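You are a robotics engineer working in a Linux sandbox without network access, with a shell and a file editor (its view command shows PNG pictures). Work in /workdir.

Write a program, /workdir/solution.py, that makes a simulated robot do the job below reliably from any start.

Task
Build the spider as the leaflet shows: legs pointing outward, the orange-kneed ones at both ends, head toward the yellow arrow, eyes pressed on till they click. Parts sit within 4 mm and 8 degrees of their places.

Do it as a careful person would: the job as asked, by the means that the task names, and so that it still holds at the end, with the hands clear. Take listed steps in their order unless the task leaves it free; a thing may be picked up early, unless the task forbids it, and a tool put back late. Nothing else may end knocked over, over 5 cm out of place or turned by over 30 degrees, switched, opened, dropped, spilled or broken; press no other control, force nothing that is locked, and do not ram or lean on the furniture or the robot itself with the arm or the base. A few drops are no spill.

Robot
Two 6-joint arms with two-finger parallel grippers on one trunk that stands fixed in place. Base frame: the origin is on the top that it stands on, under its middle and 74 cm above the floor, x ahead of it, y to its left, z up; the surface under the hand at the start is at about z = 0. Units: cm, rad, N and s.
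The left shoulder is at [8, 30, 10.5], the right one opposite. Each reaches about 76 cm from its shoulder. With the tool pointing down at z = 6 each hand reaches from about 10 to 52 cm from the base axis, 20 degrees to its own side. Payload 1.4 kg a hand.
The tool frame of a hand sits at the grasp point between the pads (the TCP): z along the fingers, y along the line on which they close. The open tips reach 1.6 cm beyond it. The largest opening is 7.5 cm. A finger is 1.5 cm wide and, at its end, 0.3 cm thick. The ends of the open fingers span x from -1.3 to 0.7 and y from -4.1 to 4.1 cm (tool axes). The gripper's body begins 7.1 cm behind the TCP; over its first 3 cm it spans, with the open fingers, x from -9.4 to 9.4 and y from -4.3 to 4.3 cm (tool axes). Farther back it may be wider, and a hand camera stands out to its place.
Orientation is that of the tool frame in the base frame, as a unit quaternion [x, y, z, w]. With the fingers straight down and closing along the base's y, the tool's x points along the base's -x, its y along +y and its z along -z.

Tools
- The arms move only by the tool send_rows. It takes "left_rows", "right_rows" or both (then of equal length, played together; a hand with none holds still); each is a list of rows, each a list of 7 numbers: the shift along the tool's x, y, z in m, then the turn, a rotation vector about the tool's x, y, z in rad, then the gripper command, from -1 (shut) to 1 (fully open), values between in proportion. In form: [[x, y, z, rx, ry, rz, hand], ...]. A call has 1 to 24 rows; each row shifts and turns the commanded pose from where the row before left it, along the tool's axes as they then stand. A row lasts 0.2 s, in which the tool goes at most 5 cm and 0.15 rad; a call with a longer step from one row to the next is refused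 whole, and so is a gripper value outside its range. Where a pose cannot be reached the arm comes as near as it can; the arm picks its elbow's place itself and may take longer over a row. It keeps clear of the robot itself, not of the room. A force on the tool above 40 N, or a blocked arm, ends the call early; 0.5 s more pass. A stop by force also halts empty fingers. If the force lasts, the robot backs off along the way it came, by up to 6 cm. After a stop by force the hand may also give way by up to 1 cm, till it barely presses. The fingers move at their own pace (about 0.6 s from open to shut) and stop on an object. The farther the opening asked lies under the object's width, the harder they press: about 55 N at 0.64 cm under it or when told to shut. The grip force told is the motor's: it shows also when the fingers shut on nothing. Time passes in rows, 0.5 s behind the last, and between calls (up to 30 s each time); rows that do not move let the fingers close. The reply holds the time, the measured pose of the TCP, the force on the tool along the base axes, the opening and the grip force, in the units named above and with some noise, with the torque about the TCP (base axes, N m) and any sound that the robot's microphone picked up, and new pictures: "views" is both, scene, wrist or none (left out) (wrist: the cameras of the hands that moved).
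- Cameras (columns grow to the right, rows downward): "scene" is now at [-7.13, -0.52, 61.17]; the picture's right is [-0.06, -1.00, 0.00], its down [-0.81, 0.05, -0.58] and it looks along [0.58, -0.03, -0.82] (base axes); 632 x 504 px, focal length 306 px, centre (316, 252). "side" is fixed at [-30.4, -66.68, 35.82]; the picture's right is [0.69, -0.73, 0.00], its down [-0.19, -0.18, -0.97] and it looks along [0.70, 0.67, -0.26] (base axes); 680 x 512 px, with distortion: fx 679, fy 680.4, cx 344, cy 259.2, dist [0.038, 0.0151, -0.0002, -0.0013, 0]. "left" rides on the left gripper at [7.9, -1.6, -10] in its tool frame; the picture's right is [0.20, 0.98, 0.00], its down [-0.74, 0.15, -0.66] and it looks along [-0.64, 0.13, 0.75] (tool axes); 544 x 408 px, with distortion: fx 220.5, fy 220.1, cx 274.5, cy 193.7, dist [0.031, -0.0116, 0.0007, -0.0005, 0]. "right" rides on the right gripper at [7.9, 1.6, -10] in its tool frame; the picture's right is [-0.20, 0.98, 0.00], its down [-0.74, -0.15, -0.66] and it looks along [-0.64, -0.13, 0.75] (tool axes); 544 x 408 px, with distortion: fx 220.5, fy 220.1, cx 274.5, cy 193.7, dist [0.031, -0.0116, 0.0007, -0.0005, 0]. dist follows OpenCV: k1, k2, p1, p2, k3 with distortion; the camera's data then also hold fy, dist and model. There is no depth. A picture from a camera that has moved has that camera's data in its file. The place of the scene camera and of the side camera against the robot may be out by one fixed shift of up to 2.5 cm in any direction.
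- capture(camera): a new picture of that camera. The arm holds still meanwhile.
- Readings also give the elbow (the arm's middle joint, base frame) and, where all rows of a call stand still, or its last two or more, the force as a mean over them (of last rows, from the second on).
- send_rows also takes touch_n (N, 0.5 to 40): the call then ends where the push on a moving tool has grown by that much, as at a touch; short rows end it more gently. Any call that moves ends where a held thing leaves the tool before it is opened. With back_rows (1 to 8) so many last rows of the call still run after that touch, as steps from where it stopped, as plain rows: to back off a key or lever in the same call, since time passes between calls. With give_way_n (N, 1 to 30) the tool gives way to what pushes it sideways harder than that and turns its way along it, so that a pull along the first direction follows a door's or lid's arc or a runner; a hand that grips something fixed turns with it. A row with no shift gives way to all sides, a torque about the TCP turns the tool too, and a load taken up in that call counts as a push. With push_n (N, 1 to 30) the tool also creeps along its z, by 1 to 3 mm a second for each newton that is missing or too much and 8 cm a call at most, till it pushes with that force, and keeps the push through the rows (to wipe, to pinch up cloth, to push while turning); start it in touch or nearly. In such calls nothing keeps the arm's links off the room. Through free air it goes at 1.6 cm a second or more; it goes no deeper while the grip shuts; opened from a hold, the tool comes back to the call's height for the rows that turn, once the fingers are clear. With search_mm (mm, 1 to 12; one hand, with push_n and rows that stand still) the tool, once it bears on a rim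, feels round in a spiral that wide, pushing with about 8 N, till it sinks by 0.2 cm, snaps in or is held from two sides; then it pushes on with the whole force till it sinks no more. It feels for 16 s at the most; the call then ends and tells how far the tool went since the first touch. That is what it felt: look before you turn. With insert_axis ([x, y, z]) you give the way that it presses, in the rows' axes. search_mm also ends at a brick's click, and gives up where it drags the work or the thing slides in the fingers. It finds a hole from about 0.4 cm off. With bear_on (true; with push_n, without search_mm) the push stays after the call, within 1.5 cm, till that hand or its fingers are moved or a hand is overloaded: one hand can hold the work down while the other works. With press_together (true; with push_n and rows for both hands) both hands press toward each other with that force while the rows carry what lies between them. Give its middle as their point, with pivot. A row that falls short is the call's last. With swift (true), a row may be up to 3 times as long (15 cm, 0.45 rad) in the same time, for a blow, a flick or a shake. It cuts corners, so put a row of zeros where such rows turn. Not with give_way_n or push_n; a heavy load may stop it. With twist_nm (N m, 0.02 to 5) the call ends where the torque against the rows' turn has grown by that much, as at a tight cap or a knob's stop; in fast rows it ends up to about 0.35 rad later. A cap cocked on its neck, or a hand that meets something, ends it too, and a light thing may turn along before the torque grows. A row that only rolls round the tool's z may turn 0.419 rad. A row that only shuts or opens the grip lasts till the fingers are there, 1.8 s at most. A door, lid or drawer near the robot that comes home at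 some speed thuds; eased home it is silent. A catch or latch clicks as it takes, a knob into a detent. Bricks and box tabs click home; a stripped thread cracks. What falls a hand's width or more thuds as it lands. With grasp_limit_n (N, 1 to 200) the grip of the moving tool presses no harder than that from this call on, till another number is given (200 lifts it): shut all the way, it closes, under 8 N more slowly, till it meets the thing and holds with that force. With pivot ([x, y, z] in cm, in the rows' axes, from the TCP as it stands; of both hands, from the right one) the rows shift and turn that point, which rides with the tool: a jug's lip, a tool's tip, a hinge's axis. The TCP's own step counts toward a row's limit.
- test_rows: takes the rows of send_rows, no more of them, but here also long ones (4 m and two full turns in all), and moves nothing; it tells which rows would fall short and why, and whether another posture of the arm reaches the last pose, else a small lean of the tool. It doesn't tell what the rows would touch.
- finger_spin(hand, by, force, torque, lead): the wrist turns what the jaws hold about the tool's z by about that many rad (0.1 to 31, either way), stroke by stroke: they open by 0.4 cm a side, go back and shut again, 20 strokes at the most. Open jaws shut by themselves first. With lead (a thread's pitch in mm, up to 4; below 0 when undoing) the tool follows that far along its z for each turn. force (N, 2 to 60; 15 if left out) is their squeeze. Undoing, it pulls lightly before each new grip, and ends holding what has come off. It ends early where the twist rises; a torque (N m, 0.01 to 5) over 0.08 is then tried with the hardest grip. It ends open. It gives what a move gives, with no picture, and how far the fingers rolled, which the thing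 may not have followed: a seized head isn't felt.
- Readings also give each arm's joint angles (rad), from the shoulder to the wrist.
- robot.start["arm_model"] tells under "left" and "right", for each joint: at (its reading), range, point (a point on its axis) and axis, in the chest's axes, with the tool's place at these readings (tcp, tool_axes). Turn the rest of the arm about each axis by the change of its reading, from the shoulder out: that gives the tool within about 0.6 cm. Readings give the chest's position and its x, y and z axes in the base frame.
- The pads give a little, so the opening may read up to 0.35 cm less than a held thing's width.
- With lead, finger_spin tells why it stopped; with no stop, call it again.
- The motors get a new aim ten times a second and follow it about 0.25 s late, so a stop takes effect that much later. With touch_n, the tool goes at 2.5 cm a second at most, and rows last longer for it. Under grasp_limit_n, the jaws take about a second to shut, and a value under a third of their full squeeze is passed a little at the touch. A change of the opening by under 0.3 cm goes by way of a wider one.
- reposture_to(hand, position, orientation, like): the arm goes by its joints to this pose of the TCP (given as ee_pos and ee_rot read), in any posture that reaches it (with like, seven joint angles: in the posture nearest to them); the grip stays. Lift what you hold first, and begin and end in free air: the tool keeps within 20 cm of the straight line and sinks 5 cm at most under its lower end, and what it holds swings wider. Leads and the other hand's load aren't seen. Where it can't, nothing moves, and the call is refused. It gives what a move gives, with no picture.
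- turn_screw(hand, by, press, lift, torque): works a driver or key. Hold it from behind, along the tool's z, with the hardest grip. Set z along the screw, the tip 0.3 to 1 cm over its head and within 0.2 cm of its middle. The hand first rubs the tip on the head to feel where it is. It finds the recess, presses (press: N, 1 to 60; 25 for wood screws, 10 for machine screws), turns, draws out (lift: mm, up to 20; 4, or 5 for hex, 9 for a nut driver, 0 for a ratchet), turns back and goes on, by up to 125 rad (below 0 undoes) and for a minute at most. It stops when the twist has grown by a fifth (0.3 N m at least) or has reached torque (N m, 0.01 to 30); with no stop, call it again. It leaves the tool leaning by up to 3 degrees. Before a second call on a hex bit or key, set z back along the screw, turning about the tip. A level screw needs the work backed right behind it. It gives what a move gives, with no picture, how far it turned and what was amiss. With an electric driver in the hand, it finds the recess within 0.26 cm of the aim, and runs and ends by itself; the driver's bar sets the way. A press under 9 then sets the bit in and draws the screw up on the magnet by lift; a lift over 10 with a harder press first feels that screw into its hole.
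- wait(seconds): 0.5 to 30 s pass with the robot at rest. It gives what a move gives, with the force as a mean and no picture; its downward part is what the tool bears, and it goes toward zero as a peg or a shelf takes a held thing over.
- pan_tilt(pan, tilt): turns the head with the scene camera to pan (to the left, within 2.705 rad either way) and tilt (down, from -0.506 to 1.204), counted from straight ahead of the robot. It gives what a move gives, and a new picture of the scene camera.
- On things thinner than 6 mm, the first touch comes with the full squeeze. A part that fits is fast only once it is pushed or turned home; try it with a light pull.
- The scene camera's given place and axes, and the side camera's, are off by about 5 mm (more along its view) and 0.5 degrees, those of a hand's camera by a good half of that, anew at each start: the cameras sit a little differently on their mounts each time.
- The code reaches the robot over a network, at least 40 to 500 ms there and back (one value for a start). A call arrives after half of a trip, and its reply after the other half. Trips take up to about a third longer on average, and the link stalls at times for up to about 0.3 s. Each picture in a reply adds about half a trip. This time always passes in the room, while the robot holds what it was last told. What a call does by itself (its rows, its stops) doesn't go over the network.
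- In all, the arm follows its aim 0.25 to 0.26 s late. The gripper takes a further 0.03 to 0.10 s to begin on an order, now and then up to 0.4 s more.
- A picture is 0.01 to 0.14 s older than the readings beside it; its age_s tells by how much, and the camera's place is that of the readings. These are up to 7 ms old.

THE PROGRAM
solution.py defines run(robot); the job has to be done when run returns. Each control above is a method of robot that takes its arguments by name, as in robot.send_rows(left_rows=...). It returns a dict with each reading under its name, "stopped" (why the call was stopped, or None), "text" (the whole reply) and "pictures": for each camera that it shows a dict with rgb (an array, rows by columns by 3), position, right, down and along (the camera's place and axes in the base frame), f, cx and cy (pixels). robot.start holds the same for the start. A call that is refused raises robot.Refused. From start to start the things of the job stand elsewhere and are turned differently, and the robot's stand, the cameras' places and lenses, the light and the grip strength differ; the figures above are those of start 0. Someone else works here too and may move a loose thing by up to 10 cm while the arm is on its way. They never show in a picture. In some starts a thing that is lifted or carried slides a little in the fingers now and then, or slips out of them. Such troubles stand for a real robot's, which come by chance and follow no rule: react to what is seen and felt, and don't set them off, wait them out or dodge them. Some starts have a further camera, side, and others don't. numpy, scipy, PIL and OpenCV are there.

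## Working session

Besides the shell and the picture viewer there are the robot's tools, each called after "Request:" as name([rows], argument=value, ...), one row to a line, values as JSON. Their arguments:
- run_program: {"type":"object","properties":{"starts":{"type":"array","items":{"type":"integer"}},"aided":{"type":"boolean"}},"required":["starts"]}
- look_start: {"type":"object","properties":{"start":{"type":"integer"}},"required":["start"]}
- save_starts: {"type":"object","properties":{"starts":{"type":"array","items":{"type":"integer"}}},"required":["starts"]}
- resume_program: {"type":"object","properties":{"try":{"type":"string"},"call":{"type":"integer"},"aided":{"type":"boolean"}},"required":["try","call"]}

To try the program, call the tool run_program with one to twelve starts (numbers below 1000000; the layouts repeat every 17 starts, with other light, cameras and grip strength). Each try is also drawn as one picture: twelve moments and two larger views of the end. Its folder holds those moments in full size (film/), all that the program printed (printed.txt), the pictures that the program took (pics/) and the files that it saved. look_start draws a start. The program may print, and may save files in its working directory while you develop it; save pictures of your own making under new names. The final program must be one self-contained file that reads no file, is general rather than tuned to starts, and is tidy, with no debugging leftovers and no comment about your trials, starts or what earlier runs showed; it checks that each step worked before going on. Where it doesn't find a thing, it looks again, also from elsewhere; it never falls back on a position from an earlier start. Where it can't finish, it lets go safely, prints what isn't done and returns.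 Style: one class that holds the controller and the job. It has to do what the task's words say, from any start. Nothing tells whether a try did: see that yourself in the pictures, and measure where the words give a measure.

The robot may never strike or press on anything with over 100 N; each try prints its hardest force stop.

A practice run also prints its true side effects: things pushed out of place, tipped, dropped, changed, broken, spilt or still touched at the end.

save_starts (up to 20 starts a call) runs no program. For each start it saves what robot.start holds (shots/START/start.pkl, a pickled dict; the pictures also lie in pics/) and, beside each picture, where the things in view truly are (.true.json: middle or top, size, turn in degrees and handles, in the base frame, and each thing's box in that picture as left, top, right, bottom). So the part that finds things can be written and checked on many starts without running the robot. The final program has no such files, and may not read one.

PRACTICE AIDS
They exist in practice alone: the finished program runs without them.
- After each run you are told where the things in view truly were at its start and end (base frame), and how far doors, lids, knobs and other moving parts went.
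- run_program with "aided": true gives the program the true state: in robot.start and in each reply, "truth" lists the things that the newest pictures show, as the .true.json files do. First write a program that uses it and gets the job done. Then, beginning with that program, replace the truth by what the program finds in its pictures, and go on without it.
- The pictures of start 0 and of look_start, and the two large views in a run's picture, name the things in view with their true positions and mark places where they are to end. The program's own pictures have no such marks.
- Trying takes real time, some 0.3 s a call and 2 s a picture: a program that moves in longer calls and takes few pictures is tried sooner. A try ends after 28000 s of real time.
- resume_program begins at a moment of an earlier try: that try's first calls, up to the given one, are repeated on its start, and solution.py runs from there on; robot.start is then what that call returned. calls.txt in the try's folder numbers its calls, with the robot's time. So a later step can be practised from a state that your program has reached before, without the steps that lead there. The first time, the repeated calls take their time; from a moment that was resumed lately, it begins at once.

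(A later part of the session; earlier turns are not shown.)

```bash
cd /workdir; mkdir -p tmp; cat > crop.py <<'E'
import sys,cv2
# crop.py in out x0 y0 x1 y1 scale
im=cv2.imread(sys.argv[1]); x0,y0,x1,y1=map(int,sys.argv[3:7]); s=float(sys.argv[7])
cv2.imwrite(sys.argv[2],cv2.resize(im[y0:y1,x0:x1],None,fx=s,fy=s,interpolation=cv2.INTER_CUBIC))
E
python3 crop.py shots/0/pics/000_scene.png tmp/a.png 120 60 510 350 4
python3 - <<'E'
import json
for s in range(17):
    T={}
    for c in ['scene','side','left','right']:
        try: d=json.load(open(f'/workdir/shots/{s}/pics/000_{c}.true.json'))
        except: print('no',c); continue
        for t in d['things']: T[(t['name'],tuple(t['centre']))]=t
    print('---',s)
    for k,t in T.items(): print('  ',t['name'],t['centre'],t['size'],t['yaw'],t['tilt'],t['foot_top_z'],{a:b for a,b in t.items() if a not in('name','centre','size','yaw','tilt','foot_top_z','box')})
E
```

```text
--- 0
   web board [34.7, 1.5, 2.6] [30.0, 32.0, 5.2] -93.0 0 [0.0, 5.2] {}
   long spider leg [37.9, -27.8, 6.1] [14.5, 1.3, 9.8] 5.0 0 [1.2, 11.0] {}
   long spider leg [37.6, -23.7, 6.1] [14.5, 1.3, 9.8] 5.0 0 [1.2, 11.0] {}
   short spider leg [37.0, -32.1, 5.5] [11.8, 1.3, 8.6] 5.0 0 [1.2, 9.8] {}
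   short spider leg [35.9, -19.6, 5.5] [11.8, 1.3, 8.6] 5.0 0 [1.2, 9.8] {}
   short spider leg [44.5, 21.9, 5.5] [11.8, 1.3, 8.6] 0.0 0 [1.2, 9.8] {}
   short spider leg [44.4, 30.3, 5.5] [11.8, 1.3, 8.6] 0.0 0 [1.2, 9.8] {}
   long spider leg [45.8, 26.1, 6.1] [14.5, 1.3, 9.8] 0.0 0 [1.2, 11.0] {}
   long spider leg [45.7, 34.5, 6.1] [14.5, 1.3, 9.8] 0.0 0 [1.2, 11.0] {}
   spider abdomen [23.8, -36.6, 3.6] [5.8, 10.4, 7.3] -96.0 0 [0.0, 7.3] {}
   spider head [30.1, 33.9, 3.8] [4.8, 5.3, 5.2] 47.0 0 [1.2, 6.4] {}
   spider eye [25.9, 21.4, 2.2] [1.7, 1.7, 1.9] -53.0 0 [1.2, 3.1] {}
   spider eye [35.8, 20.2, 2.2] [1.7, 1.7, 1.9] 4.0 0 [1.2, 3.1] {}
   parts stand [39.2, 28.2, 2.4] [17.0, 32.0, 4.8] -90.0 0 [0.0, 4.8] {}
   parts stand [31.2, -26.3, 2.4] [17.0, 32.0, 4.8] -85.0 0 [0.0, 4.8] {}
   yellow plug [34.9, -46.0, 0.7] [1.4, 1.4, 5.4] 176.0 90 [0.0, 1.4] {}
--- 1
   web board [36.2, -2.8, 2.6] [30.0, 32.0, 5.2] -90.0 0 [0.0, 5.2] {}
   long spider leg [36.8, -32.5, 6.1] [14.5, 1.3, 9.8] -5.0 0 [1.2, 11.0] {}
   long spider leg [37.2, -28.3, 6.1] [14.5, 1.3, 9.8] -5.0 0 [1.2, 11.0] {}
   short spider leg [35.2, -36.6, 5.5] [11.8, 1.3, 8.6] -5.0 0 [1.2, 9.8] {}
   short spider leg [36.2, -24.0, 5.5] [11.8, 1.3, 8.6] -5.0 0 [1.2, 9.8] {}
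   short spider leg [37.1, 18.2, 5.5] [11.8, 1.3, 8.6] -4.0 0 [1.2, 9.8] {}
   short spider leg [37.8, 26.6, 5.5] [11.8, 1.3, 8.6] -4.0 0 [1.2, 9.8] {}
   long spider leg [38.8, 22.3, 6.1] [14.5, 1.3, 9.8] -4.0 0 [1.2, 11.0] {}
   long spider leg [39.4, 30.7, 6.1] [14.5, 1.3, 9.8] -4.0 0 [1.2, 11.0] {}
   spider abdomen [21.1, -37.1, 4.8] [5.8, 10.4, 7.3] 65.0 0 [1.2, 8.5] {}
   spider head [17.4, 30.6, 3.8] [4.8, 5.3, 5.2] -174.0 0 [1.2, 6.4] {}
   spider eye [16.6, 23.0, 2.2] [1.7, 1.7, 1.9] -58.0 0 [1.2, 3.1] {}
   spider eye [18.9, 17.5, 2.2] [1.7, 1.7, 1.9] -89.0 0 [1.2, 3.1] {}
   parts stand [32.4, 24.9, 2.4] [17.0, 32.0, 4.8] -94.0 0 [0.0, 4.8] {}
   parts stand [30.5, -29.9, 2.4] [17.0, 32.0, 4.8] -95.0 0 [0.0, 4.8] {}
   yellow plug [34.9, -46.0, 0.7] [1.4, 1.4, 5.4] 176.0 90 [0.0, 1.4] {}
--- 2
   web board [39.3, -2.5, 2.6] [30.0, 32.0, 5.2] -91.0 0 [0.0, 5.2] {}
   long spider leg [44.6, -32.0, 6.1] [14.5, 1.3, 9.8] 11.0 0 [1.2, 11.0] {}
   long spider leg [43.8, -27.9, 6.1] [14.5, 1.3, 9.8] 11.0 0 [1.2, 11.0] {}
   short spider leg [44.1, -36.4, 5.5] [11.8, 1.3, 8.6] 11.0 0 [1.2, 9.8] {}
   short spider leg [41.7, -24.0, 5.5] [11.8, 1.3, 8.6] 11.0 0 [1.2, 9.8] {}
   short spider leg [44.3, 21.7, 5.5] [11.8, 1.3, 8.6] 0.0 0 [1.2, 9.8] {}
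   short spider leg [44.3, 30.1, 5.5] [11.8, 1.3, 8.6] 0.0 0 [1.2, 9.8] {}
   long spider leg [45.7, 25.8, 6.1] [14.5, 1.3, 9.8] -1.0 0 [1.2, 11.0] {}
   long spider leg [45.7, 34.3, 6.1] [14.5, 1.3, 9.8] 0.0 0 [1.2, 11.0] {}
   spider abdomen [31.1, -43.6, 3.6] [5.8, 10.4, 7.3] 1.0 0 [0.0, 7.3] {}
   spider head [23.8, 37.2, 2.6] [4.8, 5.3, 5.2] -64.0 0 [0.0, 5.2] {}
   spider eye [21.2, 19.3, 1.0] [1.7, 1.7, 1.9] -26.0 0 [0.0, 1.9] {}
   spider eye [24.9, 20.6, 2.2] [1.7, 1.7, 1.9] 141.0 0 [1.2, 3.1] {}
   parts stand [39.1, 28.0, 2.4] [17.0, 32.0, 4.8] -90.0 0 [0.0, 4.8] {}
   parts stand [37.8, -31.2, 2.4] [17.0, 32.0, 4.8] -79.0 0 [0.0, 4.8] {}
   yellow plug [37.1, -49.7, 0.7] [1.4, 1.4, 5.4] -173.0 90 [0.0, 1.4] {}
--- 3
   web board [33.8, -0.5, 2.6] [30.0, 32.0, 5.2] -93.0 0 [0.0, 5.2] {}
   long spider leg [42.9, -31.4, 6.1] [14.5, 1.3, 9.8] -6.0 0 [1.2, 11.0] {}
   long spider leg [43.4, -27.2, 6.1] [14.5, 1.3, 9.8] -6.0 0 [1.2, 11.0] {}
   short spider leg [41.2, -35.4, 5.5] [11.8, 1.3, 8.6] -6.0 0 [1.2, 9.8] {}
   short spider leg [42.5, -22.9, 5.5] [11.8, 1.3, 8.6] -6.0 0 [1.2, 9.8] {}
   short spider leg [37.7, 22.1, 5.5] [11.8, 1.3, 8.6] 2.0 0 [1.2, 9.8] {}
   short spider leg [37.3, 30.5, 5.5] [11.8, 1.3, 8.6] 2.0 0 [1.2, 9.8] {}
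   long spider leg [38.9, 26.3, 6.1] [14.5, 1.3, 9.8] 2.0 0 [1.2, 11.0] {}
   long spider leg [38.5, 34.7, 6.1] [14.5, 1.3, 9.8] 2.0 0 [1.2, 11.0] {}
   spider abdomen [29.1, -31.2, 4.8] [5.8, 10.4, 7.3] 16.0 0 [1.2, 8.5] {}
   spider head [12.4, 33.4, 2.0] [4.8, 5.3, 5.2] -121.0 81 [-1.5, 5.4] {}
   spider eye [23.8, 22.0, 2.2] [1.7, 1.7, 1.9] -115.0 0 [1.2, 3.1] {}
   spider eye [27.1, 16.2, 0.8] [1.7, 1.7, 1.9] 114.0 101 [-0.3, 2.0] {}
   parts stand [36.6, -28.6, 2.4] [17.0, 32.0, 4.8] -96.0 0 [0.0, 4.8] {}
   parts stand [32.2, 28.1, 2.4] [17.0, 32.0, 4.8] -88.0 0 [0.0, 4.8] {}
   yellow plug [34.9, -46.0, 0.7] [1.4, 1.4, 5.4] 176.0 90 [0.0, 1.4] {}
--- 4
   web board [35.8, -1.7, 2.6] [30.0, 32.0, 5.2] -93.0 0 [0.0, 5.2] {}
   long spider leg [46.1, -33.1, 6.1] [14.5, 1.3, 9.8] 5.0 0 [1.2, 11.0] {}
   long spider leg [45.7, -28.9, 6.1] [14.5, 1.3, 9.8] 5.0 0 [1.2, 11.0] {}
   short spider leg [45.2, -37.4, 5.5] [11.8, 1.3, 8.6] 5.0 0 [1.2, 9.8] {}
   short spider leg [44.0, -24.8, 5.5] [11.8, 1.3, 8.6] 5.0 0 [1.2, 9.8] {}
   short spider leg [44.3, 22.5, 5.5] [11.8, 1.3, 8.6] -3.0 0 [1.2, 9.8] {}
   short spider leg [44.7, 30.9, 5.5] [11.8, 1.3, 8.6] -3.0 0 [1.2, 9.8] {}
   long spider leg [45.8, 26.6, 6.1] [14.5, 1.3, 9.8] -3.0 0 [1.2, 11.0] {}
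   long spider leg [46.2, 35.0, 6.1] [14.5, 1.3, 9.8] -3.0 0 [1.2, 11.0] {}
   spider abdomen [24.0, -36.9, 4.8] [5.8, 10.4, 7.3] 124.0 0 [1.2, 8.5] {}
   spider head [28.9, 37.6, 3.8] [4.8, 5.3, 5.2] 56.0 0 [1.2, 6.4] {}
   spider eye [28.7, 19.7, 1.0] [1.7, 1.7, 1.9] -118.0 0 [0.0, 1.9] {}
   spider eye [36.2, 19.8, 1.0] [1.7, 1.7, 1.9] -130.0 0 [0.0, 1.9] {}
   parts stand [39.4, 29.0, 2.4] [17.0, 32.0, 4.8] -93.0 0 [0.0, 4.8] {}
   parts stand [39.4, -31.6, 2.4] [17.0, 32.0, 4.8] -85.0 0 [0.0, 4.8] {}
   yellow plug [34.9, -46.0, 0.7] [1.4, 1.4, 5.4] 176.0 90 [0.0, 1.4] {}
--- 5
   web board [37.5, -1.9, 2.6] [30.0, 32.0, 5.2] -92.0 0 [0.0, 5.2] {}
   long spider leg [40.5, -32.4, 6.1] [14.5, 1.3, 9.8] 6.0 0 [1.2, 11.0] {}
   long spider leg [40.1, -28.2, 6.1] [14.5, 1.3, 9.8] 6.0 0 [1.2, 11.0] {}
   short spider leg [39.6, -36.7, 5.5] [11.8, 1.3, 8.6] 6.0 0 [1.2, 9.8] {}
   short spider leg [38.3, -24.1, 5.5] [11.8, 1.3, 8.6] 6.0 0 [1.2, 9.8] {}
   short spider leg [43.7, 20.3, 5.5] [11.8, 1.3, 8.6] -3.0 0 [1.2, 9.8] {}
   short spider leg [44.1, 28.7, 5.5] [11.8, 1.3, 8.6] -3.0 0 [1.2, 9.8] {}
   long spider leg [45.3, 24.4, 6.1] [14.5, 1.3, 9.8] -3.0 0 [1.2, 11.0] {}
   long spider leg [45.7, 32.8, 6.1] [14.5, 1.3, 9.8] -3.0 0 [1.2, 11.0] {}
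   spider abdomen [26.6, -37.6, 4.8] [5.8, 10.4, 7.3] -67.0 0 [1.2, 8.5] {}
   spider head [32.9, 29.3, 3.8] [4.8, 5.3, 5.2] -13.0 0 [1.2, 6.4] {}
   spider eye [24.0, 20.1, 2.2] [1.7, 1.7, 1.9] -13.0 0 [1.2, 3.1] {}
   spider eye [29.7, 20.0, 2.2] [1.7, 1.7, 1.9] -43.0 0 [1.2, 3.1] {}
   parts stand [38.8, 26.8, 2.4] [17.0, 32.0, 4.8] -93.0 0 [0.0, 4.8] {}
   parts stand [33.8, -30.9, 2.4] [17.0, 32.0, 4.8] -84.0 0 [0.0, 4.8] {}
   yellow plug [34.9, -46.0, 0.7] [1.4, 1.4, 5.4] 176.0 90 [0.0, 1.4] {}
--- 6
   web board [36.3, 1.8, 2.6] [30.0, 32.0, 5.2] -93.0 0 [0.0, 5.2] {}
   long spider leg [36.6, -28.7, 6.1] [14.5, 1.3, 9.8] 6.0 0 [1.2, 11.0] {}
   long spider leg [36.2, -24.6, 6.1] [14.5, 1.3, 9.8] 6.0 0 [1.2, 11.0] {}
   short spider leg [35.8, -33.1, 5.5] [11.8, 1.3, 8.6] 6.0 0 [1.2, 9.8] {}
   short spider leg [34.4, -20.5, 5.5] [11.8, 1.3, 8.6] 6.0 0 [1.2, 9.8] {}
   short spider leg [41.9, 22.6, 5.5] [11.8, 1.3, 8.6] -3.0 0 [1.2, 9.8] {}
   short spider leg [42.4, 30.9, 5.5] [11.8, 1.3, 8.6] -3.0 0 [1.2, 9.8] {}
   long spider leg [43.5, 26.7, 6.1] [14.5, 1.3, 9.8] -3.0 0 [1.2, 11.0] {}
   long spider leg [44.0, 35.1, 6.1] [14.5, 1.3, 9.8] -3.0 0 [1.2, 11.0] {}
   spider abdomen [20.7, -21.8, 4.8] [5.8, 10.4, 7.3] -113.0 0 [1.2, 8.5] {}
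   spider head [18.7, 34.8, 2.6] [4.8, 5.3, 5.2] 130.0 0 [0.0, 5.2] {}
   spider eye [26.1, 28.3, 2.2] [1.7, 1.7, 1.9] -57.0 0 [1.2, 3.1] {}
   spider eye [27.7, 23.6, 2.2] [1.7, 1.7, 1.9] 86.0 0 [1.2, 3.1] {}
   parts stand [37.0, 29.2, 2.4] [17.0, 32.0, 4.8] -93.0 0 [0.0, 4.8] {}
   parts stand [29.9, -27.3, 2.4] [17.0, 32.0, 4.8] -84.0 0 [0.0, 4.8] {}
   yellow plug [34.9, -46.0, 0.7] [1.4, 1.4, 5.4] 176.0 90 [0.0, 1.4] {}
--- 7
   web board [38.2, -1.2, 2.6] [30.0, 32.0, 5.2] -89.0 0 [0.0, 5.2] {}
   long spider leg [46.0, -30.8, 6.1] [14.5, 1.3, 9.8] 8.0 0 [1.2, 11.0] {}
   long spider leg [45.4, -26.6, 6.1] [14.5, 1.3, 9.8] 8.0 0 [1.2, 11.0] {}
   short spider leg [45.2, -35.1, 5.5] [11.8, 1.3, 8.6] 8.0 0 [1.2, 9.8] {}
   short spider leg [43.5, -22.6, 5.5] [11.8, 1.3, 8.6] 8.0 0 [1.2, 9.8] {}
   short spider leg [42.5, 21.9, 5.5] [11.8, 1.3, 8.6] 0.0 0 [1.2, 9.8] {}
   short spider leg [42.5, 30.3, 5.5] [11.8, 1.3, 8.6] 0.0 0 [1.2, 9.8] {}
   long spider leg [43.8, 26.1, 6.1] [14.5, 1.3, 9.8] 0.0 0 [1.2, 11.0] {}
   long spider leg [43.8, 34.5, 6.1] [14.5, 1.3, 9.8] 0.0 0 [1.2, 11.0] {}
   spider abdomen [26.0, -35.7, 4.8] [5.8, 10.4, 7.3] -94.0 0 [1.2, 8.5] {}
   spider head [26.2, 43.1, 2.1] [4.8, 5.3, 5.2] -96.0 151 [-1.5, 5.6] {}
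   spider eye [28.3, 17.1, 1.0] [1.7, 1.7, 1.9] -54.0 165 [-0.2, 2.2] {}
   spider eye [41.8, 17.5, 1.0] [1.7, 1.7, 1.9] -169.0 0 [0.0, 1.9] {}
   parts stand [37.3, 28.2, 2.4] [17.0, 32.0, 4.8] -90.0 0 [0.0, 4.8] {}
   parts stand [39.2, -29.6, 2.4] [17.0, 32.0, 4.8] -82.0 0 [0.0, 4.8] {}
   yellow plug [34.9, -46.0, 0.7] [1.4, 1.4, 5.4] 176.0 90 [0.0, 1.4] {}
--- 8
   web board [35.6, -0.2, 2.6] [30.0, 32.0, 5.2] -86.0 0 [0.0, 5.2] {}
   long spider leg [45.6, -32.1, 6.1] [14.5, 1.3, 9.8] -5.0 0 [1.2, 11.0] {}
   long spider leg [46.0, -27.9, 6.1] [14.5, 1.3, 9.8] -5.0 0 [1.2, 11.0] {}
   short spider leg [43.9, -36.1, 5.5] [11.8, 1.3, 8.6] -5.0 0 [1.2, 9.8] {}
   short spider leg [45.0, -23.6, 5.5] [11.8, 1.3, 8.6] -5.0 0 [1.2, 9.8] {}
   short spider leg [40.8, 22.4, 5.5] [11.8, 1.3, 8.6] 1.0 0 [1.2, 9.8] {}
   short spider leg [40.6, 30.8, 5.5] [11.8, 1.3, 8.6] 1.0 0 [1.2, 9.8] {}
   long spider leg [42.0, 26.6, 6.1] [14.5, 1.3, 9.8] 1.0 0 [1.2, 11.0] {}
   long spider leg [41.9, 35.0, 6.1] [14.5, 1.3, 9.8] 1.0 0 [1.2, 11.0] {}
   spider abdomen [22.1, -37.3, 3.6] [5.8, 10.4, 7.3] -118.0 0 [0.0, 7.3] {}
   spider head [24.2, 34.4, 3.8] [4.8, 5.3, 5.2] -11.0 0 [1.2, 6.4] {}
   spider eye [18.3, 28.0, 1.0] [1.7, 1.7, 1.9] 0.0 0 [0.0, 1.9] {}
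   spider eye [31.7, 25.6, 2.2] [1.7, 1.7, 1.9] -44.0 0 [1.2, 3.1] {}
   parts stand [39.3, -29.4, 2.4] [17.0, 32.0, 4.8] -95.0 0 [0.0, 4.8] {}
   parts stand [35.4, 28.6, 2.4] [17.0, 32.0, 4.8] -89.0 0 [0.0, 4.8] {}
   yellow plug [34.9, -46.0, 0.7] [1.4, 1.4, 5.4] 176.0 90 [0.0, 1.4] {}
--- 9
   web board [39.3, 39.4, 2.6] [30.0, 32.0, 5.2] -90.0 0 [0.0, 5.2] {}
   long spider leg [35.8, 8.9, 6.1] [14.5, 1.3, 9.8] 11.0 0 [1.2, 11.0] {}
   long spider leg [35.0, 13.0, 6.1] [14.5, 1.3, 9.8] 11.0 0 [1.2, 11.0] {}
   short spider leg [35.3, 4.5, 5.5] [11.8, 1.3, 8.6] 11.0 0 [1.2, 9.8] {}
   short spider leg [32.8, 16.9, 5.5] [11.8, 1.3, 8.6] 11.0 0 [1.2, 9.8] {}
   short spider leg [40.5, 61.9, 5.5] [11.8, 1.3, 8.6] -4.0 0 [1.2, 9.8] {}
   short spider leg [41.0, 70.3, 5.5] [11.8, 1.3, 8.6] -4.0 0 [1.2, 9.8] {}
   long spider leg [42.1, 66.0, 6.1] [14.5, 1.3, 9.8] -4.0 0 [1.2, 11.0] {}
   long spider leg [42.6, 74.4, 6.1] [14.5, 1.3, 9.8] -4.0 0 [1.2, 11.0] {}
   spider abdomen [14.0, -3.3, 3.6] [5.8, 10.4, 7.3] -66.0 0 [0.0, 7.3] {}
   spider head [9.0, 70.0, 2.1] [4.8, 5.3, 5.2] 112.0 151 [-1.5, 5.6] {}
   spider eye [19.5, 59.7, 1.0] [1.7, 1.7, 1.9] -35.0 0 [0.0, 1.9] {}
   spider eye [31.3, 59.2, 1.0] [1.7, 1.7, 1.9] 52.0 0 [0.0, 1.9] {}
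   blue plug [39.1, -26.2, 0.7] [1.4, 1.4, 5.0] 180.0 90 [0.0, 1.5] {}
   red plug [30.7, -23.2, 0.7] [1.4, 1.4, 5.0] 180.0 90 [0.0, 1.5] {}
   black plug [22.3, -25.2, 0.7] [1.4, 1.4, 5.0] 180.0 90 [0.0, 1.5] {}
--- 10
   web board [37.6, 0.0, 2.6] [30.0, 32.0, 5.2] -90.0 0 [0.0, 5.2] {}
   long spider leg [34.9, -30.2, 6.1] [14.5, 1.3, 9.8] -1.0 0 [1.2, 11.0] {}
   long spider leg [34.9, -26.0, 6.1] [14.5, 1.3, 9.8] -1.0 0 [1.2, 11.0] {}
   short spider leg [33.5, -34.4, 5.5] [11.8, 1.3, 8.6] -1.0 0 [1.2, 9.8] {}
   short spider leg [33.6, -21.8, 5.5] [11.8, 1.3, 8.6] -1.0 0 [1.2, 9.8] {}
   short spider leg [42.8, 23.0, 5.5] [11.8, 1.3, 8.6] 0.0 0 [1.2, 9.8] {}
   short spider leg [42.8, 31.4, 5.5] [11.8, 1.3, 8.6] 0.0 0 [1.2, 9.8] {}
   long spider leg [44.2, 27.2, 6.1] [14.5, 1.3, 9.8] 0.0 0 [1.2, 11.0] {}
   long spider leg [44.1, 35.6, 6.1] [14.5, 1.3, 9.8] 0.0 0 [1.2, 11.0] {}
   spider abdomen [17.8, -22.9, 4.8] [5.8, 10.4, 7.3] 56.0 0 [1.2, 8.5] {}
   spider head [23.2, 45.0, 2.1] [4.8, 5.3, 5.2] 125.0 151 [-1.5, 5.6] {}
   spider eye [22.2, 19.6, 1.0] [1.7, 1.7, 1.9] -42.0 0 [0.0, 1.9] {}
   spider eye [34.5, 28.9, 2.2] [1.7, 1.7, 1.9] -99.0 0 [1.2, 3.1] {}
   parts stand [37.6, 29.2, 2.4] [17.0, 32.0, 4.8] -90.0 0 [0.0, 4.8] {}
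   parts stand [28.3, -28.0, 2.4] [17.0, 32.0, 4.8] -91.0 0 [0.0, 4.8] {}
   yellow plug [34.9, -46.0, 0.7] [1.4, 1.4, 5.4] 176.0 90 [0.0, 1.4] {}
--- 11
   web board [32.0, 2.0, 2.6] [30.0, 32.0, 5.2] 87.0 0 [0.0, 5.2] {}
   long spider leg [38.3, -29.0, 6.1] [14.5, 1.3, 9.8] 22.0 0 [1.2, 11.0] {}
   long spider leg [36.7, -25.1, 6.1] [14.5, 1.3, 9.8] 22.0 0 [1.2, 11.0] {}
   short spider leg [38.6, -33.4, 5.5] [11.8, 1.3, 8.6] 22.0 0 [1.2, 9.8] {}
   short spider leg [33.9, -21.7, 5.5] [11.8, 1.3, 8.6] 22.0 0 [1.2, 9.8] {}
   short spider leg [43.8, 22.2, 5.5] [11.8, 1.3, 8.6] 0.0 0 [1.2, 9.8] {}
   short spider leg [43.8, 30.6, 5.5] [11.8, 1.3, 8.6] 0.0 0 [1.2, 9.8] {}
   long spider leg [45.1, 26.4, 6.1] [14.5, 1.3, 9.8] 0.0 0 [1.2, 11.0] {}
   long spider leg [45.1, 34.8, 6.1] [14.5, 1.3, 9.8] 0.0 0 [1.2, 11.0] {}
   spider abdomen [26.9, -43.3, 3.6] [5.8, 10.4, 7.3] -4.0 0 [0.0, 7.3] {}
   spider head [32.7, 32.3, 3.8] [4.8, 5.3, 5.2] 167.0 0 [1.2, 6.4] {}
   spider eye [23.8, 25.7, 2.2] [1.7, 1.7, 1.9] -111.0 0 [1.2, 3.1] {}
   spider eye [31.7, 22.0, 2.2] [1.7, 1.7, 1.9] -94.0 0 [1.2, 3.1] {}
   parts stand [38.5, 28.5, 2.4] [17.0, 32.0, 4.8] -90.0 0 [0.0, 4.8] {}
   parts stand [31.4, -29.5, 2.4] [17.0, 32.0, 4.8] -68.0 0 [0.0, 4.8] {}
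   yellow plug [34.2, -47.8, 0.7] [1.4, 1.4, 5.4] -162.0 90 [0.0, 1.4] {}
--- 12
   web board [36.7, 1.9, 2.6] [30.0, 32.0, 5.2] -87.0 0 [0.0, 5.2] {}
   long spider leg [44.8, -31.7, 6.1] [14.5, 1.3, 9.8] -3.0 0 [1.2, 11.0] {}
   long spider leg [45.0, -27.5, 6.1] [14.5, 1.3, 9.8] -3.0 0 [1.2, 11.0] {}
   short spider leg [43.2, -35.8, 5.5] [11.8, 1.3, 8.6] -3.0 0 [1.2, 9.8] {}
   short spider leg [43.9, -23.3, 5.5] [11.8, 1.3, 8.6] -3.0 0 [1.2, 9.8] {}
   short spider leg [43.4, 21.6, 5.5] [11.8, 1.3, 8.6] -1.0 0 [1.2, 9.8] {}
   short spider leg [43.5, 30.0, 5.5] [11.8, 1.3, 8.6] -1.0 0 [1.2, 9.8] {}
   long spider leg [44.8, 25.8, 6.1] [14.5, 1.3, 9.8] -1.0 0 [1.2, 11.0] {}
   long spider leg [44.9, 34.2, 6.1] [14.5, 1.3, 9.8] -1.0 0 [1.2, 11.0] {}
   spider abdomen [17.7, -31.6, 3.6] [5.8, 10.4, 7.3] 142.0 180 [0.0, 7.3] {}
   spider head [21.9, 28.7, 3.8] [4.8, 5.3, 5.2] -79.0 0 [1.2, 6.4] {}
   spider eye [29.0, 21.1, 2.2] [1.7, 1.7, 1.9] 163.0 0 [1.2, 3.1] {}
   spider eye [34.9, 26.5, 2.2] [1.7, 1.7, 1.9] -7.0 0 [1.2, 3.1] {}
   parts stand [38.2, 28.0, 2.4] [17.0, 32.0, 4.8] -91.0 0 [0.0, 4.8] {}
   parts stand [38.3, -29.2, 2.4] [17.0, 32.0, 4.8] -93.0 0 [0.0, 4.8] {}
   yellow plug [34.9, -46.0, 0.7] [1.4, 1.4, 5.4] 176.0 90 [0.0, 1.4] {}
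--- 13
   web board [34.0, -0.3, 2.6] [30.0, 32.0, 5.2] -93.0 0 [0.0, 5.2] {}
   long spider leg [43.2, -29.8, 6.1] [14.5, 1.3, 9.8] 0.0 0 [1.2, 11.0] {}
   long spider leg [43.1, -25.6, 6.1] [14.5, 1.3, 9.8] 0.0 0 [1.2, 11.0] {}
   short spider leg [41.8, -34.0, 5.5] [11.8, 1.3, 8.6] 0.0 0 [1.2, 9.8] {}
   short spider leg [41.8, -21.4, 5.5] [11.8, 1.3, 8.6] 0.0 0 [1.2, 9.8] {}
   short spider leg [40.0, 21.6, 5.5] [11.8, 1.3, 8.6] -13.0 0 [1.2, 9.8] {}
   short spider leg [41.9, 29.8, 5.5] [11.8, 1.3, 8.6] -13.0 0 [1.2, 9.8] {}
   long spider leg [42.3, 25.4, 6.1] [14.5, 1.3, 9.8] -13.0 0 [1.2, 11.0] {}
   long spider leg [44.1, 33.6, 6.1] [14.5, 1.3, 9.8] -13.0 0 [1.2, 11.0] {}
   spider abdomen [36.6, -45.2, 3.6] [5.8, 10.4, 7.3] -130.0 0 [0.0, 7.3] {}
   spider head [24.2, 33.0, 3.8] [4.8, 5.3, 5.2] -159.0 0 [1.2, 6.4] {}
   spider eye [20.5, 25.2, 2.2] [1.7, 1.7, 1.9] 91.0 0 [1.2, 3.1] {}
   spider eye [30.0, 29.4, 2.2] [1.7, 1.7, 1.9] -43.0 0 [1.2, 3.1] {}
   parts stand [36.6, -27.8, 2.4] [17.0, 32.0, 4.8] -90.0 0 [0.0, 4.8] {}
   parts stand [36.3, 28.9, 2.4] [17.0, 32.0, 4.8] -103.0 0 [0.0, 4.8] {}
   yellow plug [30.5, -47.5, 0.7] [1.4, 1.4, 5.4] 159.0 90 [0.0, 1.4] {}
--- 14
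   web board [34.9, 0.4, 2.6] [30.0, 32.0, 5.2] 80.0 0 [0.0, 5.2] {}
   long spider leg [38.5, -31.8, 6.1] [14.5, 1.3, 9.8] 2.0 0 [1.2, 11.0] {}
   long spider leg [38.3, -27.6, 6.1] [14.5, 1.3, 9.8] 2.0 0 [1.2, 11.0] {}
   short spider leg [37.3, -36.1, 5.5] [11.8, 1.3, 8.6] 2.0 0 [1.2, 9.8] {}
   short spider leg [36.8, -23.5, 5.5] [11.8, 1.3, 8.6] 2.0 0 [1.2, 9.8] {}
   short spider leg [44.9, 22.5, 5.5] [11.8, 1.3, 8.6] 1.0 0 [1.2, 9.8] {}
   short spider leg [44.8, 30.9, 5.5] [11.8, 1.3, 8.6] 1.0 0 [1.2, 9.8] {}
   long spider leg [46.2, 26.8, 6.1] [14.5, 1.3, 9.8] 1.0 0 [1.2, 11.0] {}
   long spider leg [46.1, 35.2, 6.1] [14.5, 1.3, 9.8] 1.0 0 [1.2, 11.0] {}
   spider abdomen [26.2, -36.0, 4.8] [5.8, 10.4, 7.3] 173.0 0 [1.2, 8.5] {}
   spider head [14.1, 27.6, 2.1] [4.8, 5.3, 5.2] 127.0 151 [-1.5, 5.6] {}
   spider eye [20.2, 27.5, 1.0] [1.7, 1.7, 1.9] -127.0 0 [0.0, 1.9] {}
   spider eye [27.5, 25.7, 2.2] [1.7, 1.7, 1.9] -86.0 0 [1.2, 3.1] {}
   parts stand [39.6, 28.8, 2.4] [17.0, 32.0, 4.8] -89.0 0 [0.0, 4.8] {}
   parts stand [31.8, -29.9, 2.4] [17.0, 32.0, 4.8] -88.0 0 [0.0, 4.8] {}
   yellow plug [34.9, -46.0, 0.7] [1.4, 1.4, 5.4] 176.0 90 [0.0, 1.4] {}
--- 15
   web board [39.4, -1.4, 2.6] [30.0, 32.0, 5.2] -91.0 0 [0.0, 5.2] {}
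   long spider leg [43.0, -32.6, 6.1] [14.5, 1.3, 9.8] -2.0 6 [1.1, 11.1] {}
   long spider leg [43.1, -28.1, 6.1] [14.5, 1.3, 9.8] -1.0 0 [1.2, 11.0] {}
   short spider leg [41.5, -36.4, 5.5] [11.8, 1.3, 8.6] -1.0 0 [1.2, 9.8] {}
   short spider leg [41.8, -23.8, 5.5] [11.8, 1.3, 8.6] -1.0 0 [1.2, 9.8] {}
   short spider leg [42.9, 22.1, 5.5] [11.8, 1.3, 8.6] 0.0 0 [1.2, 9.8] {}
   short spider leg [42.9, 30.5, 5.5] [11.8, 1.3, 8.6] 0.0 0 [1.2, 9.8] {}
   long spider leg [44.2, 26.3, 6.1] [14.5, 1.3, 9.8] 0.0 0 [1.2, 11.0] {}
   long spider leg [44.2, 34.7, 6.1] [14.5, 1.3, 9.8] 0.0 0 [1.2, 11.0] {}
   spider abdomen [29.7, -33.8, 4.8] [5.8, 10.4, 7.3] 7.0 0 [1.2, 8.5] {}
   spider head [30.9, 32.4, 3.8] [4.8, 5.3, 5.2] 48.0 0 [1.2, 6.4] {}
   spider eye [23.7, 17.8, 1.0] [1.7, 1.7, 1.9] 8.0 0 [0.0, 1.9] {}
   spider eye [27.7, 18.3, 0.8] [1.7, 1.7, 1.9] -167.0 102 [-0.6, 2.2] {}
   parts stand [37.7, 28.3, 2.4] [17.0, 32.0, 4.8] -90.0 0 [0.0, 4.8] {}
   parts stand [36.5, -30.0, 2.4] [17.0, 32.0, 4.8] -91.0 0 [0.0, 4.8] {}
   yellow plug [34.9, -46.0, 0.7] [1.4, 1.4, 5.4] 176.0 90 [0.0, 1.4] {}
--- 16
   web board [35.3, -0.4, 2.6] [30.0, 32.0, 5.2] -87.0 0 [0.0, 5.2] {}
   long spider leg [39.5, -32.0, 6.1] [14.5, 1.3, 9.8] -6.0 7 [1.1, 11.1] {}
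   long spider leg [40.0, -27.7, 6.1] [14.5, 1.3, 9.8] -8.0 5 [1.1, 11.1] {}
   short spider leg [37.6, -35.8, 5.5] [11.8, 1.3, 8.6] -6.0 0 [1.2, 9.8] {}
   short spider leg [39.0, -23.3, 5.5] [11.8, 1.3, 8.6] -6.0 0 [1.2, 9.8] {}
   short spider leg [44.8, 20.6, 5.5] [11.8, 1.3, 8.6] 2.0 0 [1.2, 9.8] {}
   short spider leg [44.5, 29.0, 5.5] [11.8, 1.3, 8.6] 2.0 0 [1.2, 9.8] {}
   long spider leg [46.0, 24.9, 6.1] [14.5, 1.3, 9.8] 2.0 0 [1.2, 11.0] {}
   long spider leg [45.7, 33.3, 6.1] [14.5, 1.3, 9.8] 2.0 0 [1.2, 11.0] {}
   spider abdomen [25.7, -23.3, 4.8] [5.8, 10.4, 7.3] -74.0 0 [1.2, 8.5] {}
   spider head [21.0, 33.0, 2.6] [4.8, 5.3, 5.2] -116.0 0 [0.0, 5.2] {}
   spider eye [21.5, 19.0, 1.0] [1.7, 1.7, 1.9] -25.0 0 [0.0, 1.9] {}
   spider eye [20.6, 22.2, 0.8] [1.7, 1.7, 1.9] -9.0 101 [-0.5, 2.2] {}
   parts stand [39.4, 26.8, 2.4] [17.0, 32.0, 4.8] -88.0 0 [0.0, 4.8] {}
   parts stand [33.2, -29.0, 2.4] [17.0, 32.0, 4.8] -96.0 0 [0.0, 4.8] {}
   yellow plug [34.9, -46.0, 0.7] [1.4, 1.4, 5.4] 176.0 90 [0.0, 1.4] {}
```

View /workdir/tmp/a.png

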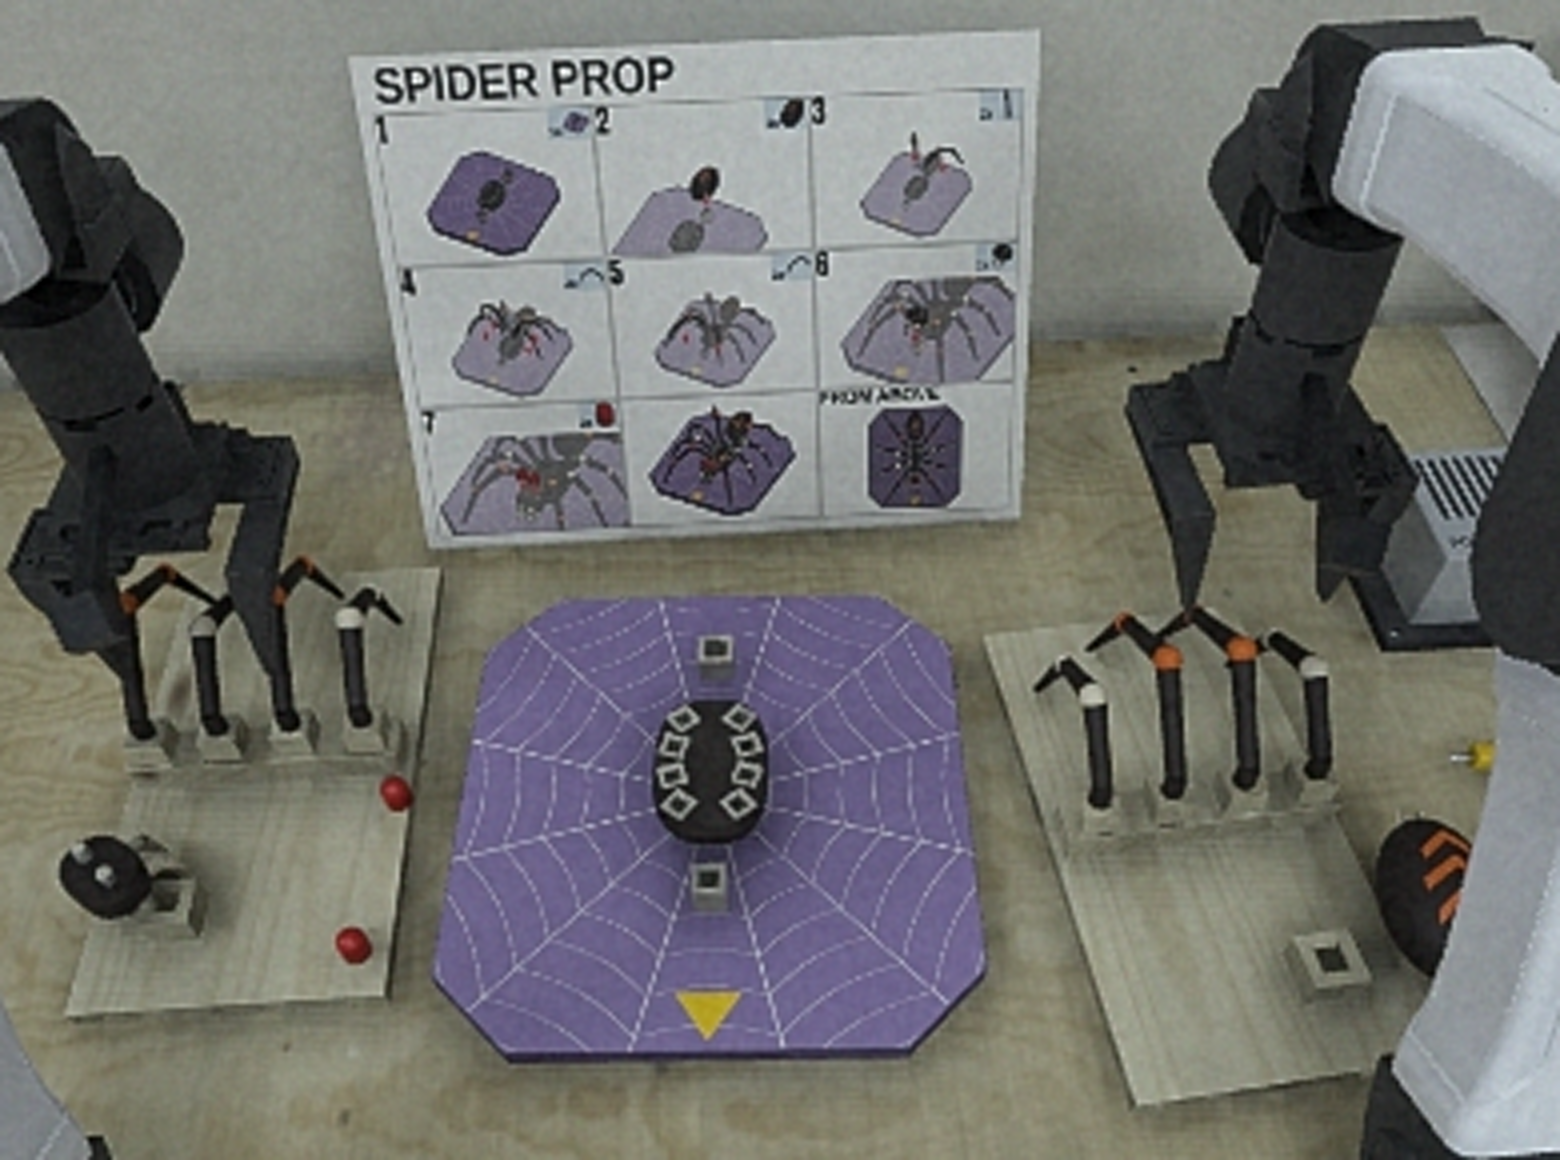

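View /workdir/shots/0/pics/000_side.png

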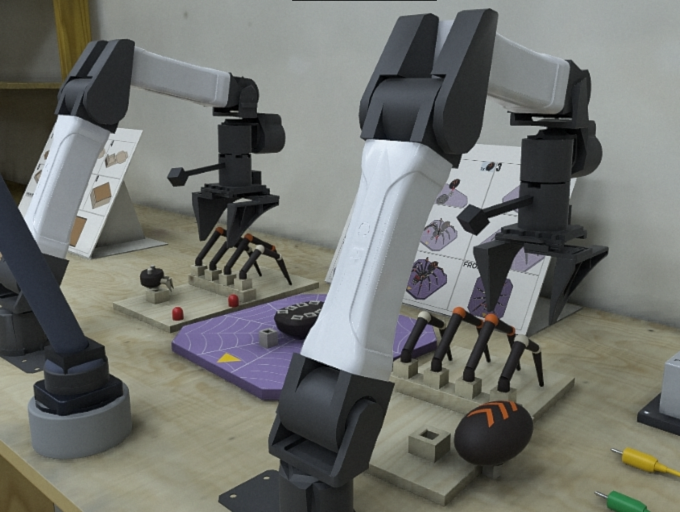

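```bash
cd /workdir; python3 - <<'E'
import cv2,numpy as np,pickle
for s in range(17):
    d=pickle.load(open(f'shots/{s}/start.pkl','rb'))
    p=d['pictures']
    print(s,d['left_ee_pos'],d['right_ee_pos'],d['head pan, tilt'],d['chest position'],{c:(p[c]['rgb'].shape[:2],p[c]['f']) for c in p}, p['scene']['position'], p['side']['position'] if 'side' in p else None)
for k,ss in enumerate([[1,2,3,4,5,6],[7,8,9,10,11,12],[13,14,15,16]]):
    ims=[]
    for s in ss:
        im=cv2.imread(f'shots/{s}/pics/000_scene.png'); im=cv2.resize(im,(632,504))
        cv2.putText(im,str(s),(10,30),0,1,(0,0,255),2); ims.append(im)
    while len(ims)<6: ims.append(np.zeros_like(ims[0]))
    cv2.imwrite(f'tmp/m{k}.png',np.vstack([np.hstack(ims[:3]),np.hstack(ims[3:])]))
E
```

```text
0 [39.73, 29.64, 10.97] [39.76, -29.68, 11.8] [-0.058, 0.955] [-0.0, -0.0, 10.51] {'scene': ((504, 632), 306.2), 'right': ((408, 544), 220.5), 'left': ((408, 544), 220.5), 'side': ((512, 680), 679.0)} [-7.13 -0.52 61.17] [-30.4  -66.68  35.82]
1 [39.88, 29.69, 10.88] [39.78, -29.66, 11.69] [-0.154, 1.068] [0.01, -0.01, 10.51] {'scene': ((504, 632), 256.2), 'right': ((408, 544), 220.5), 'left': ((408, 544), 220.5), 'side': ((512, 680), 644.3)} [-8.18 -1.21 60.22] [ 4.47 77.83 34.5 ]
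2 [39.78, 29.67, 10.73] [39.81, -29.64, 11.59] [-0.089, 0.984] [0.0, 0.01, 10.49] {'scene': ((504, 632), 255.6), 'right': ((408, 544), 220.5), 'left': ((408, 544), 220.5), 'side': ((512, 680), 679.0)} [-7.39 -0.77 60.9 ] [ 18.   -91.66  38.01]
3 [39.52, 29.64, 12.89] [39.3, -29.65, 12.22] [0.038, 1.023] [-0.0, -0.01, 10.52] {'scene': ((504, 632), 319.1), 'right': ((408, 544), 220.5), 'left': ((408, 544), 220.5), 'side': ((512, 680), 647.6)} [-7.7   0.33 60.59] [16.38 79.41 45.28]
4 [39.66, 29.67, 12.39] [39.81, -29.67, 12.64] [-0.051, 0.932] [-0.02, -0.0, 10.53] {'scene': ((504, 632), 257.6), 'right': ((408, 544), 220.5), 'left': ((408, 544), 220.5), 'side': ((512, 680), 679.0)} [-6.93 -0.45 61.37] [-17.61  73.68  38.84]
5 [39.76, 29.62, 10.48] [39.8, -29.69, 12.65] [-0.12, 0.979] [-0.0, 0.01, 10.5] {'scene': ((504, 632), 281.5), 'right': ((408, 544), 220.5), 'left': ((408, 544), 220.5), 'side': ((512, 680), 679.0)} [-7.38 -1.04 60.95] [  9.87 -88.97  32.1 ]
6 [39.71, 29.63, 11.0] [39.79, -29.64, 11.81] [0.155, 1.058] [0.03, 0.01, 10.49] {'scene': ((504, 632), 254.3), 'right': ((408, 544), 220.5), 'left': ((408, 544), 220.5), 'side': ((512, 680), 679.0)} [-8.1   1.24 60.3 ] [-50.13  84.47  63.25]
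7 [39.58, 29.6, 11.09] [39.73, -29.67, 11.83] [0.021, 0.932] [0.01, 0.0, 10.52] {'scene': ((504, 632), 251.5), 'right': ((408, 544), 220.5), 'left': ((408, 544), 220.5), 'side': ((512, 680), 679.0)} [-6.92  0.19 61.38] [-42.52  98.29  62.46]
8 [39.79, 29.66, 12.11] [39.92, -29.71, 11.58] [-0.164, 1.009] [-0.0, 0.01, 10.49] {'scene': ((504, 632), 248.2), 'right': ((408, 544), 220.5), 'left': ((408, 544), 220.5), 'side': ((512, 680), 679.0)} [-7.68 -1.37 60.7 ] [-18.69 -76.16  40.24]
9 [39.86, 29.66, 11.24] [39.78, -29.62, 11.85] [0.609, 0.988] [0.0, -0.02, 10.51] {'scene': ((504, 632), 322.8), 'right': ((408, 544), 220.5), 'left': ((408, 544), 220.5), 'side': ((512, 680), 526.5)} [-8.94  4.93 60.87] [ -8.77 112.25  55.38]
10 [39.7, 29.64, 10.18] [39.67, -29.63, 11.84] [0.162, 0.918] [0.0, 0.01, 10.5] {'scene': ((504, 632), 282.8), 'right': ((408, 544), 220.5), 'left': ((408, 544), 220.5), 'side': ((512, 680), 679.0)} [-6.94  1.48 61.5 ] [17.22 93.62 30.81]
11 [39.88, 29.68, 11.57] [39.68, -29.65, 11.86] [-0.222, 1.087] [-0.0, 0.0, 10.49] {'scene': ((504, 632), 238.7), 'right': ((408, 544), 220.5), 'left': ((408, 544), 220.5), 'side': ((512, 680), 679.0)} [-8.47 -1.7  60.06] [-30.23 -67.84  50.15]
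12 [39.77, 29.63, 10.66] [39.9, -29.71, 11.66] [-0.042, 0.859] [-0.01, -0.0, 10.48] {'scene': ((504, 632), 280.5), 'right': ((408, 544), 220.5), 'left': ((408, 544), 220.5), 'side': ((512, 680), 679.0)} [-6.36 -0.41 62.06] [-31.28 -66.53  33.04]
13 [39.72, 29.63, 12.99] [39.83, -29.67, 12.13] [-0.112, 0.972] [-0.0, 0.0, 10.48] {'scene': ((504, 632), 307.3), 'right': ((408, 544), 220.5), 'left': ((408, 544), 220.5), 'side': ((512, 680), 679.0)} [-7.31 -0.97 61.02] [ -77.31 -113.51   81.05]
14 [39.73, 29.68, 10.95] [39.81, -29.7, 11.81] [-0.08, 1.023] [-0.0, -0.01, 10.5] {'scene': ((504, 632), 315.6), 'right': ((408, 544), 220.5), 'left': ((408, 544), 220.5), 'side': ((512, 680), 679.0)} [-7.71 -0.67 60.59] [37.09 83.45 36.15]
15 [39.81, 29.52, 11.03] [39.65, -29.83, 11.83] [-0.024, 0.915] [-0.0, -0.01, 10.47] {'scene': ((504, 632), 275.1), 'right': ((408, 544), 220.5), 'left': ((408, 544), 220.5), 'side': ((512, 680), 679.0)} [-6.78 -0.23 61.54] [-27.43 -60.47  38.19]
16 [39.73, 29.67, 11.0] [40.08, -29.6, 12.14] [0.021, 0.932] [0.01, -0.0, 10.5] {'scene': ((504, 632), 277.9), 'right': ((408, 544), 220.5), 'left': ((408, 544), 220.5), 'side': ((512, 680), 636.7)} [-6.93  0.2  61.37] [ 26.29 -79.02  50.82]
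```

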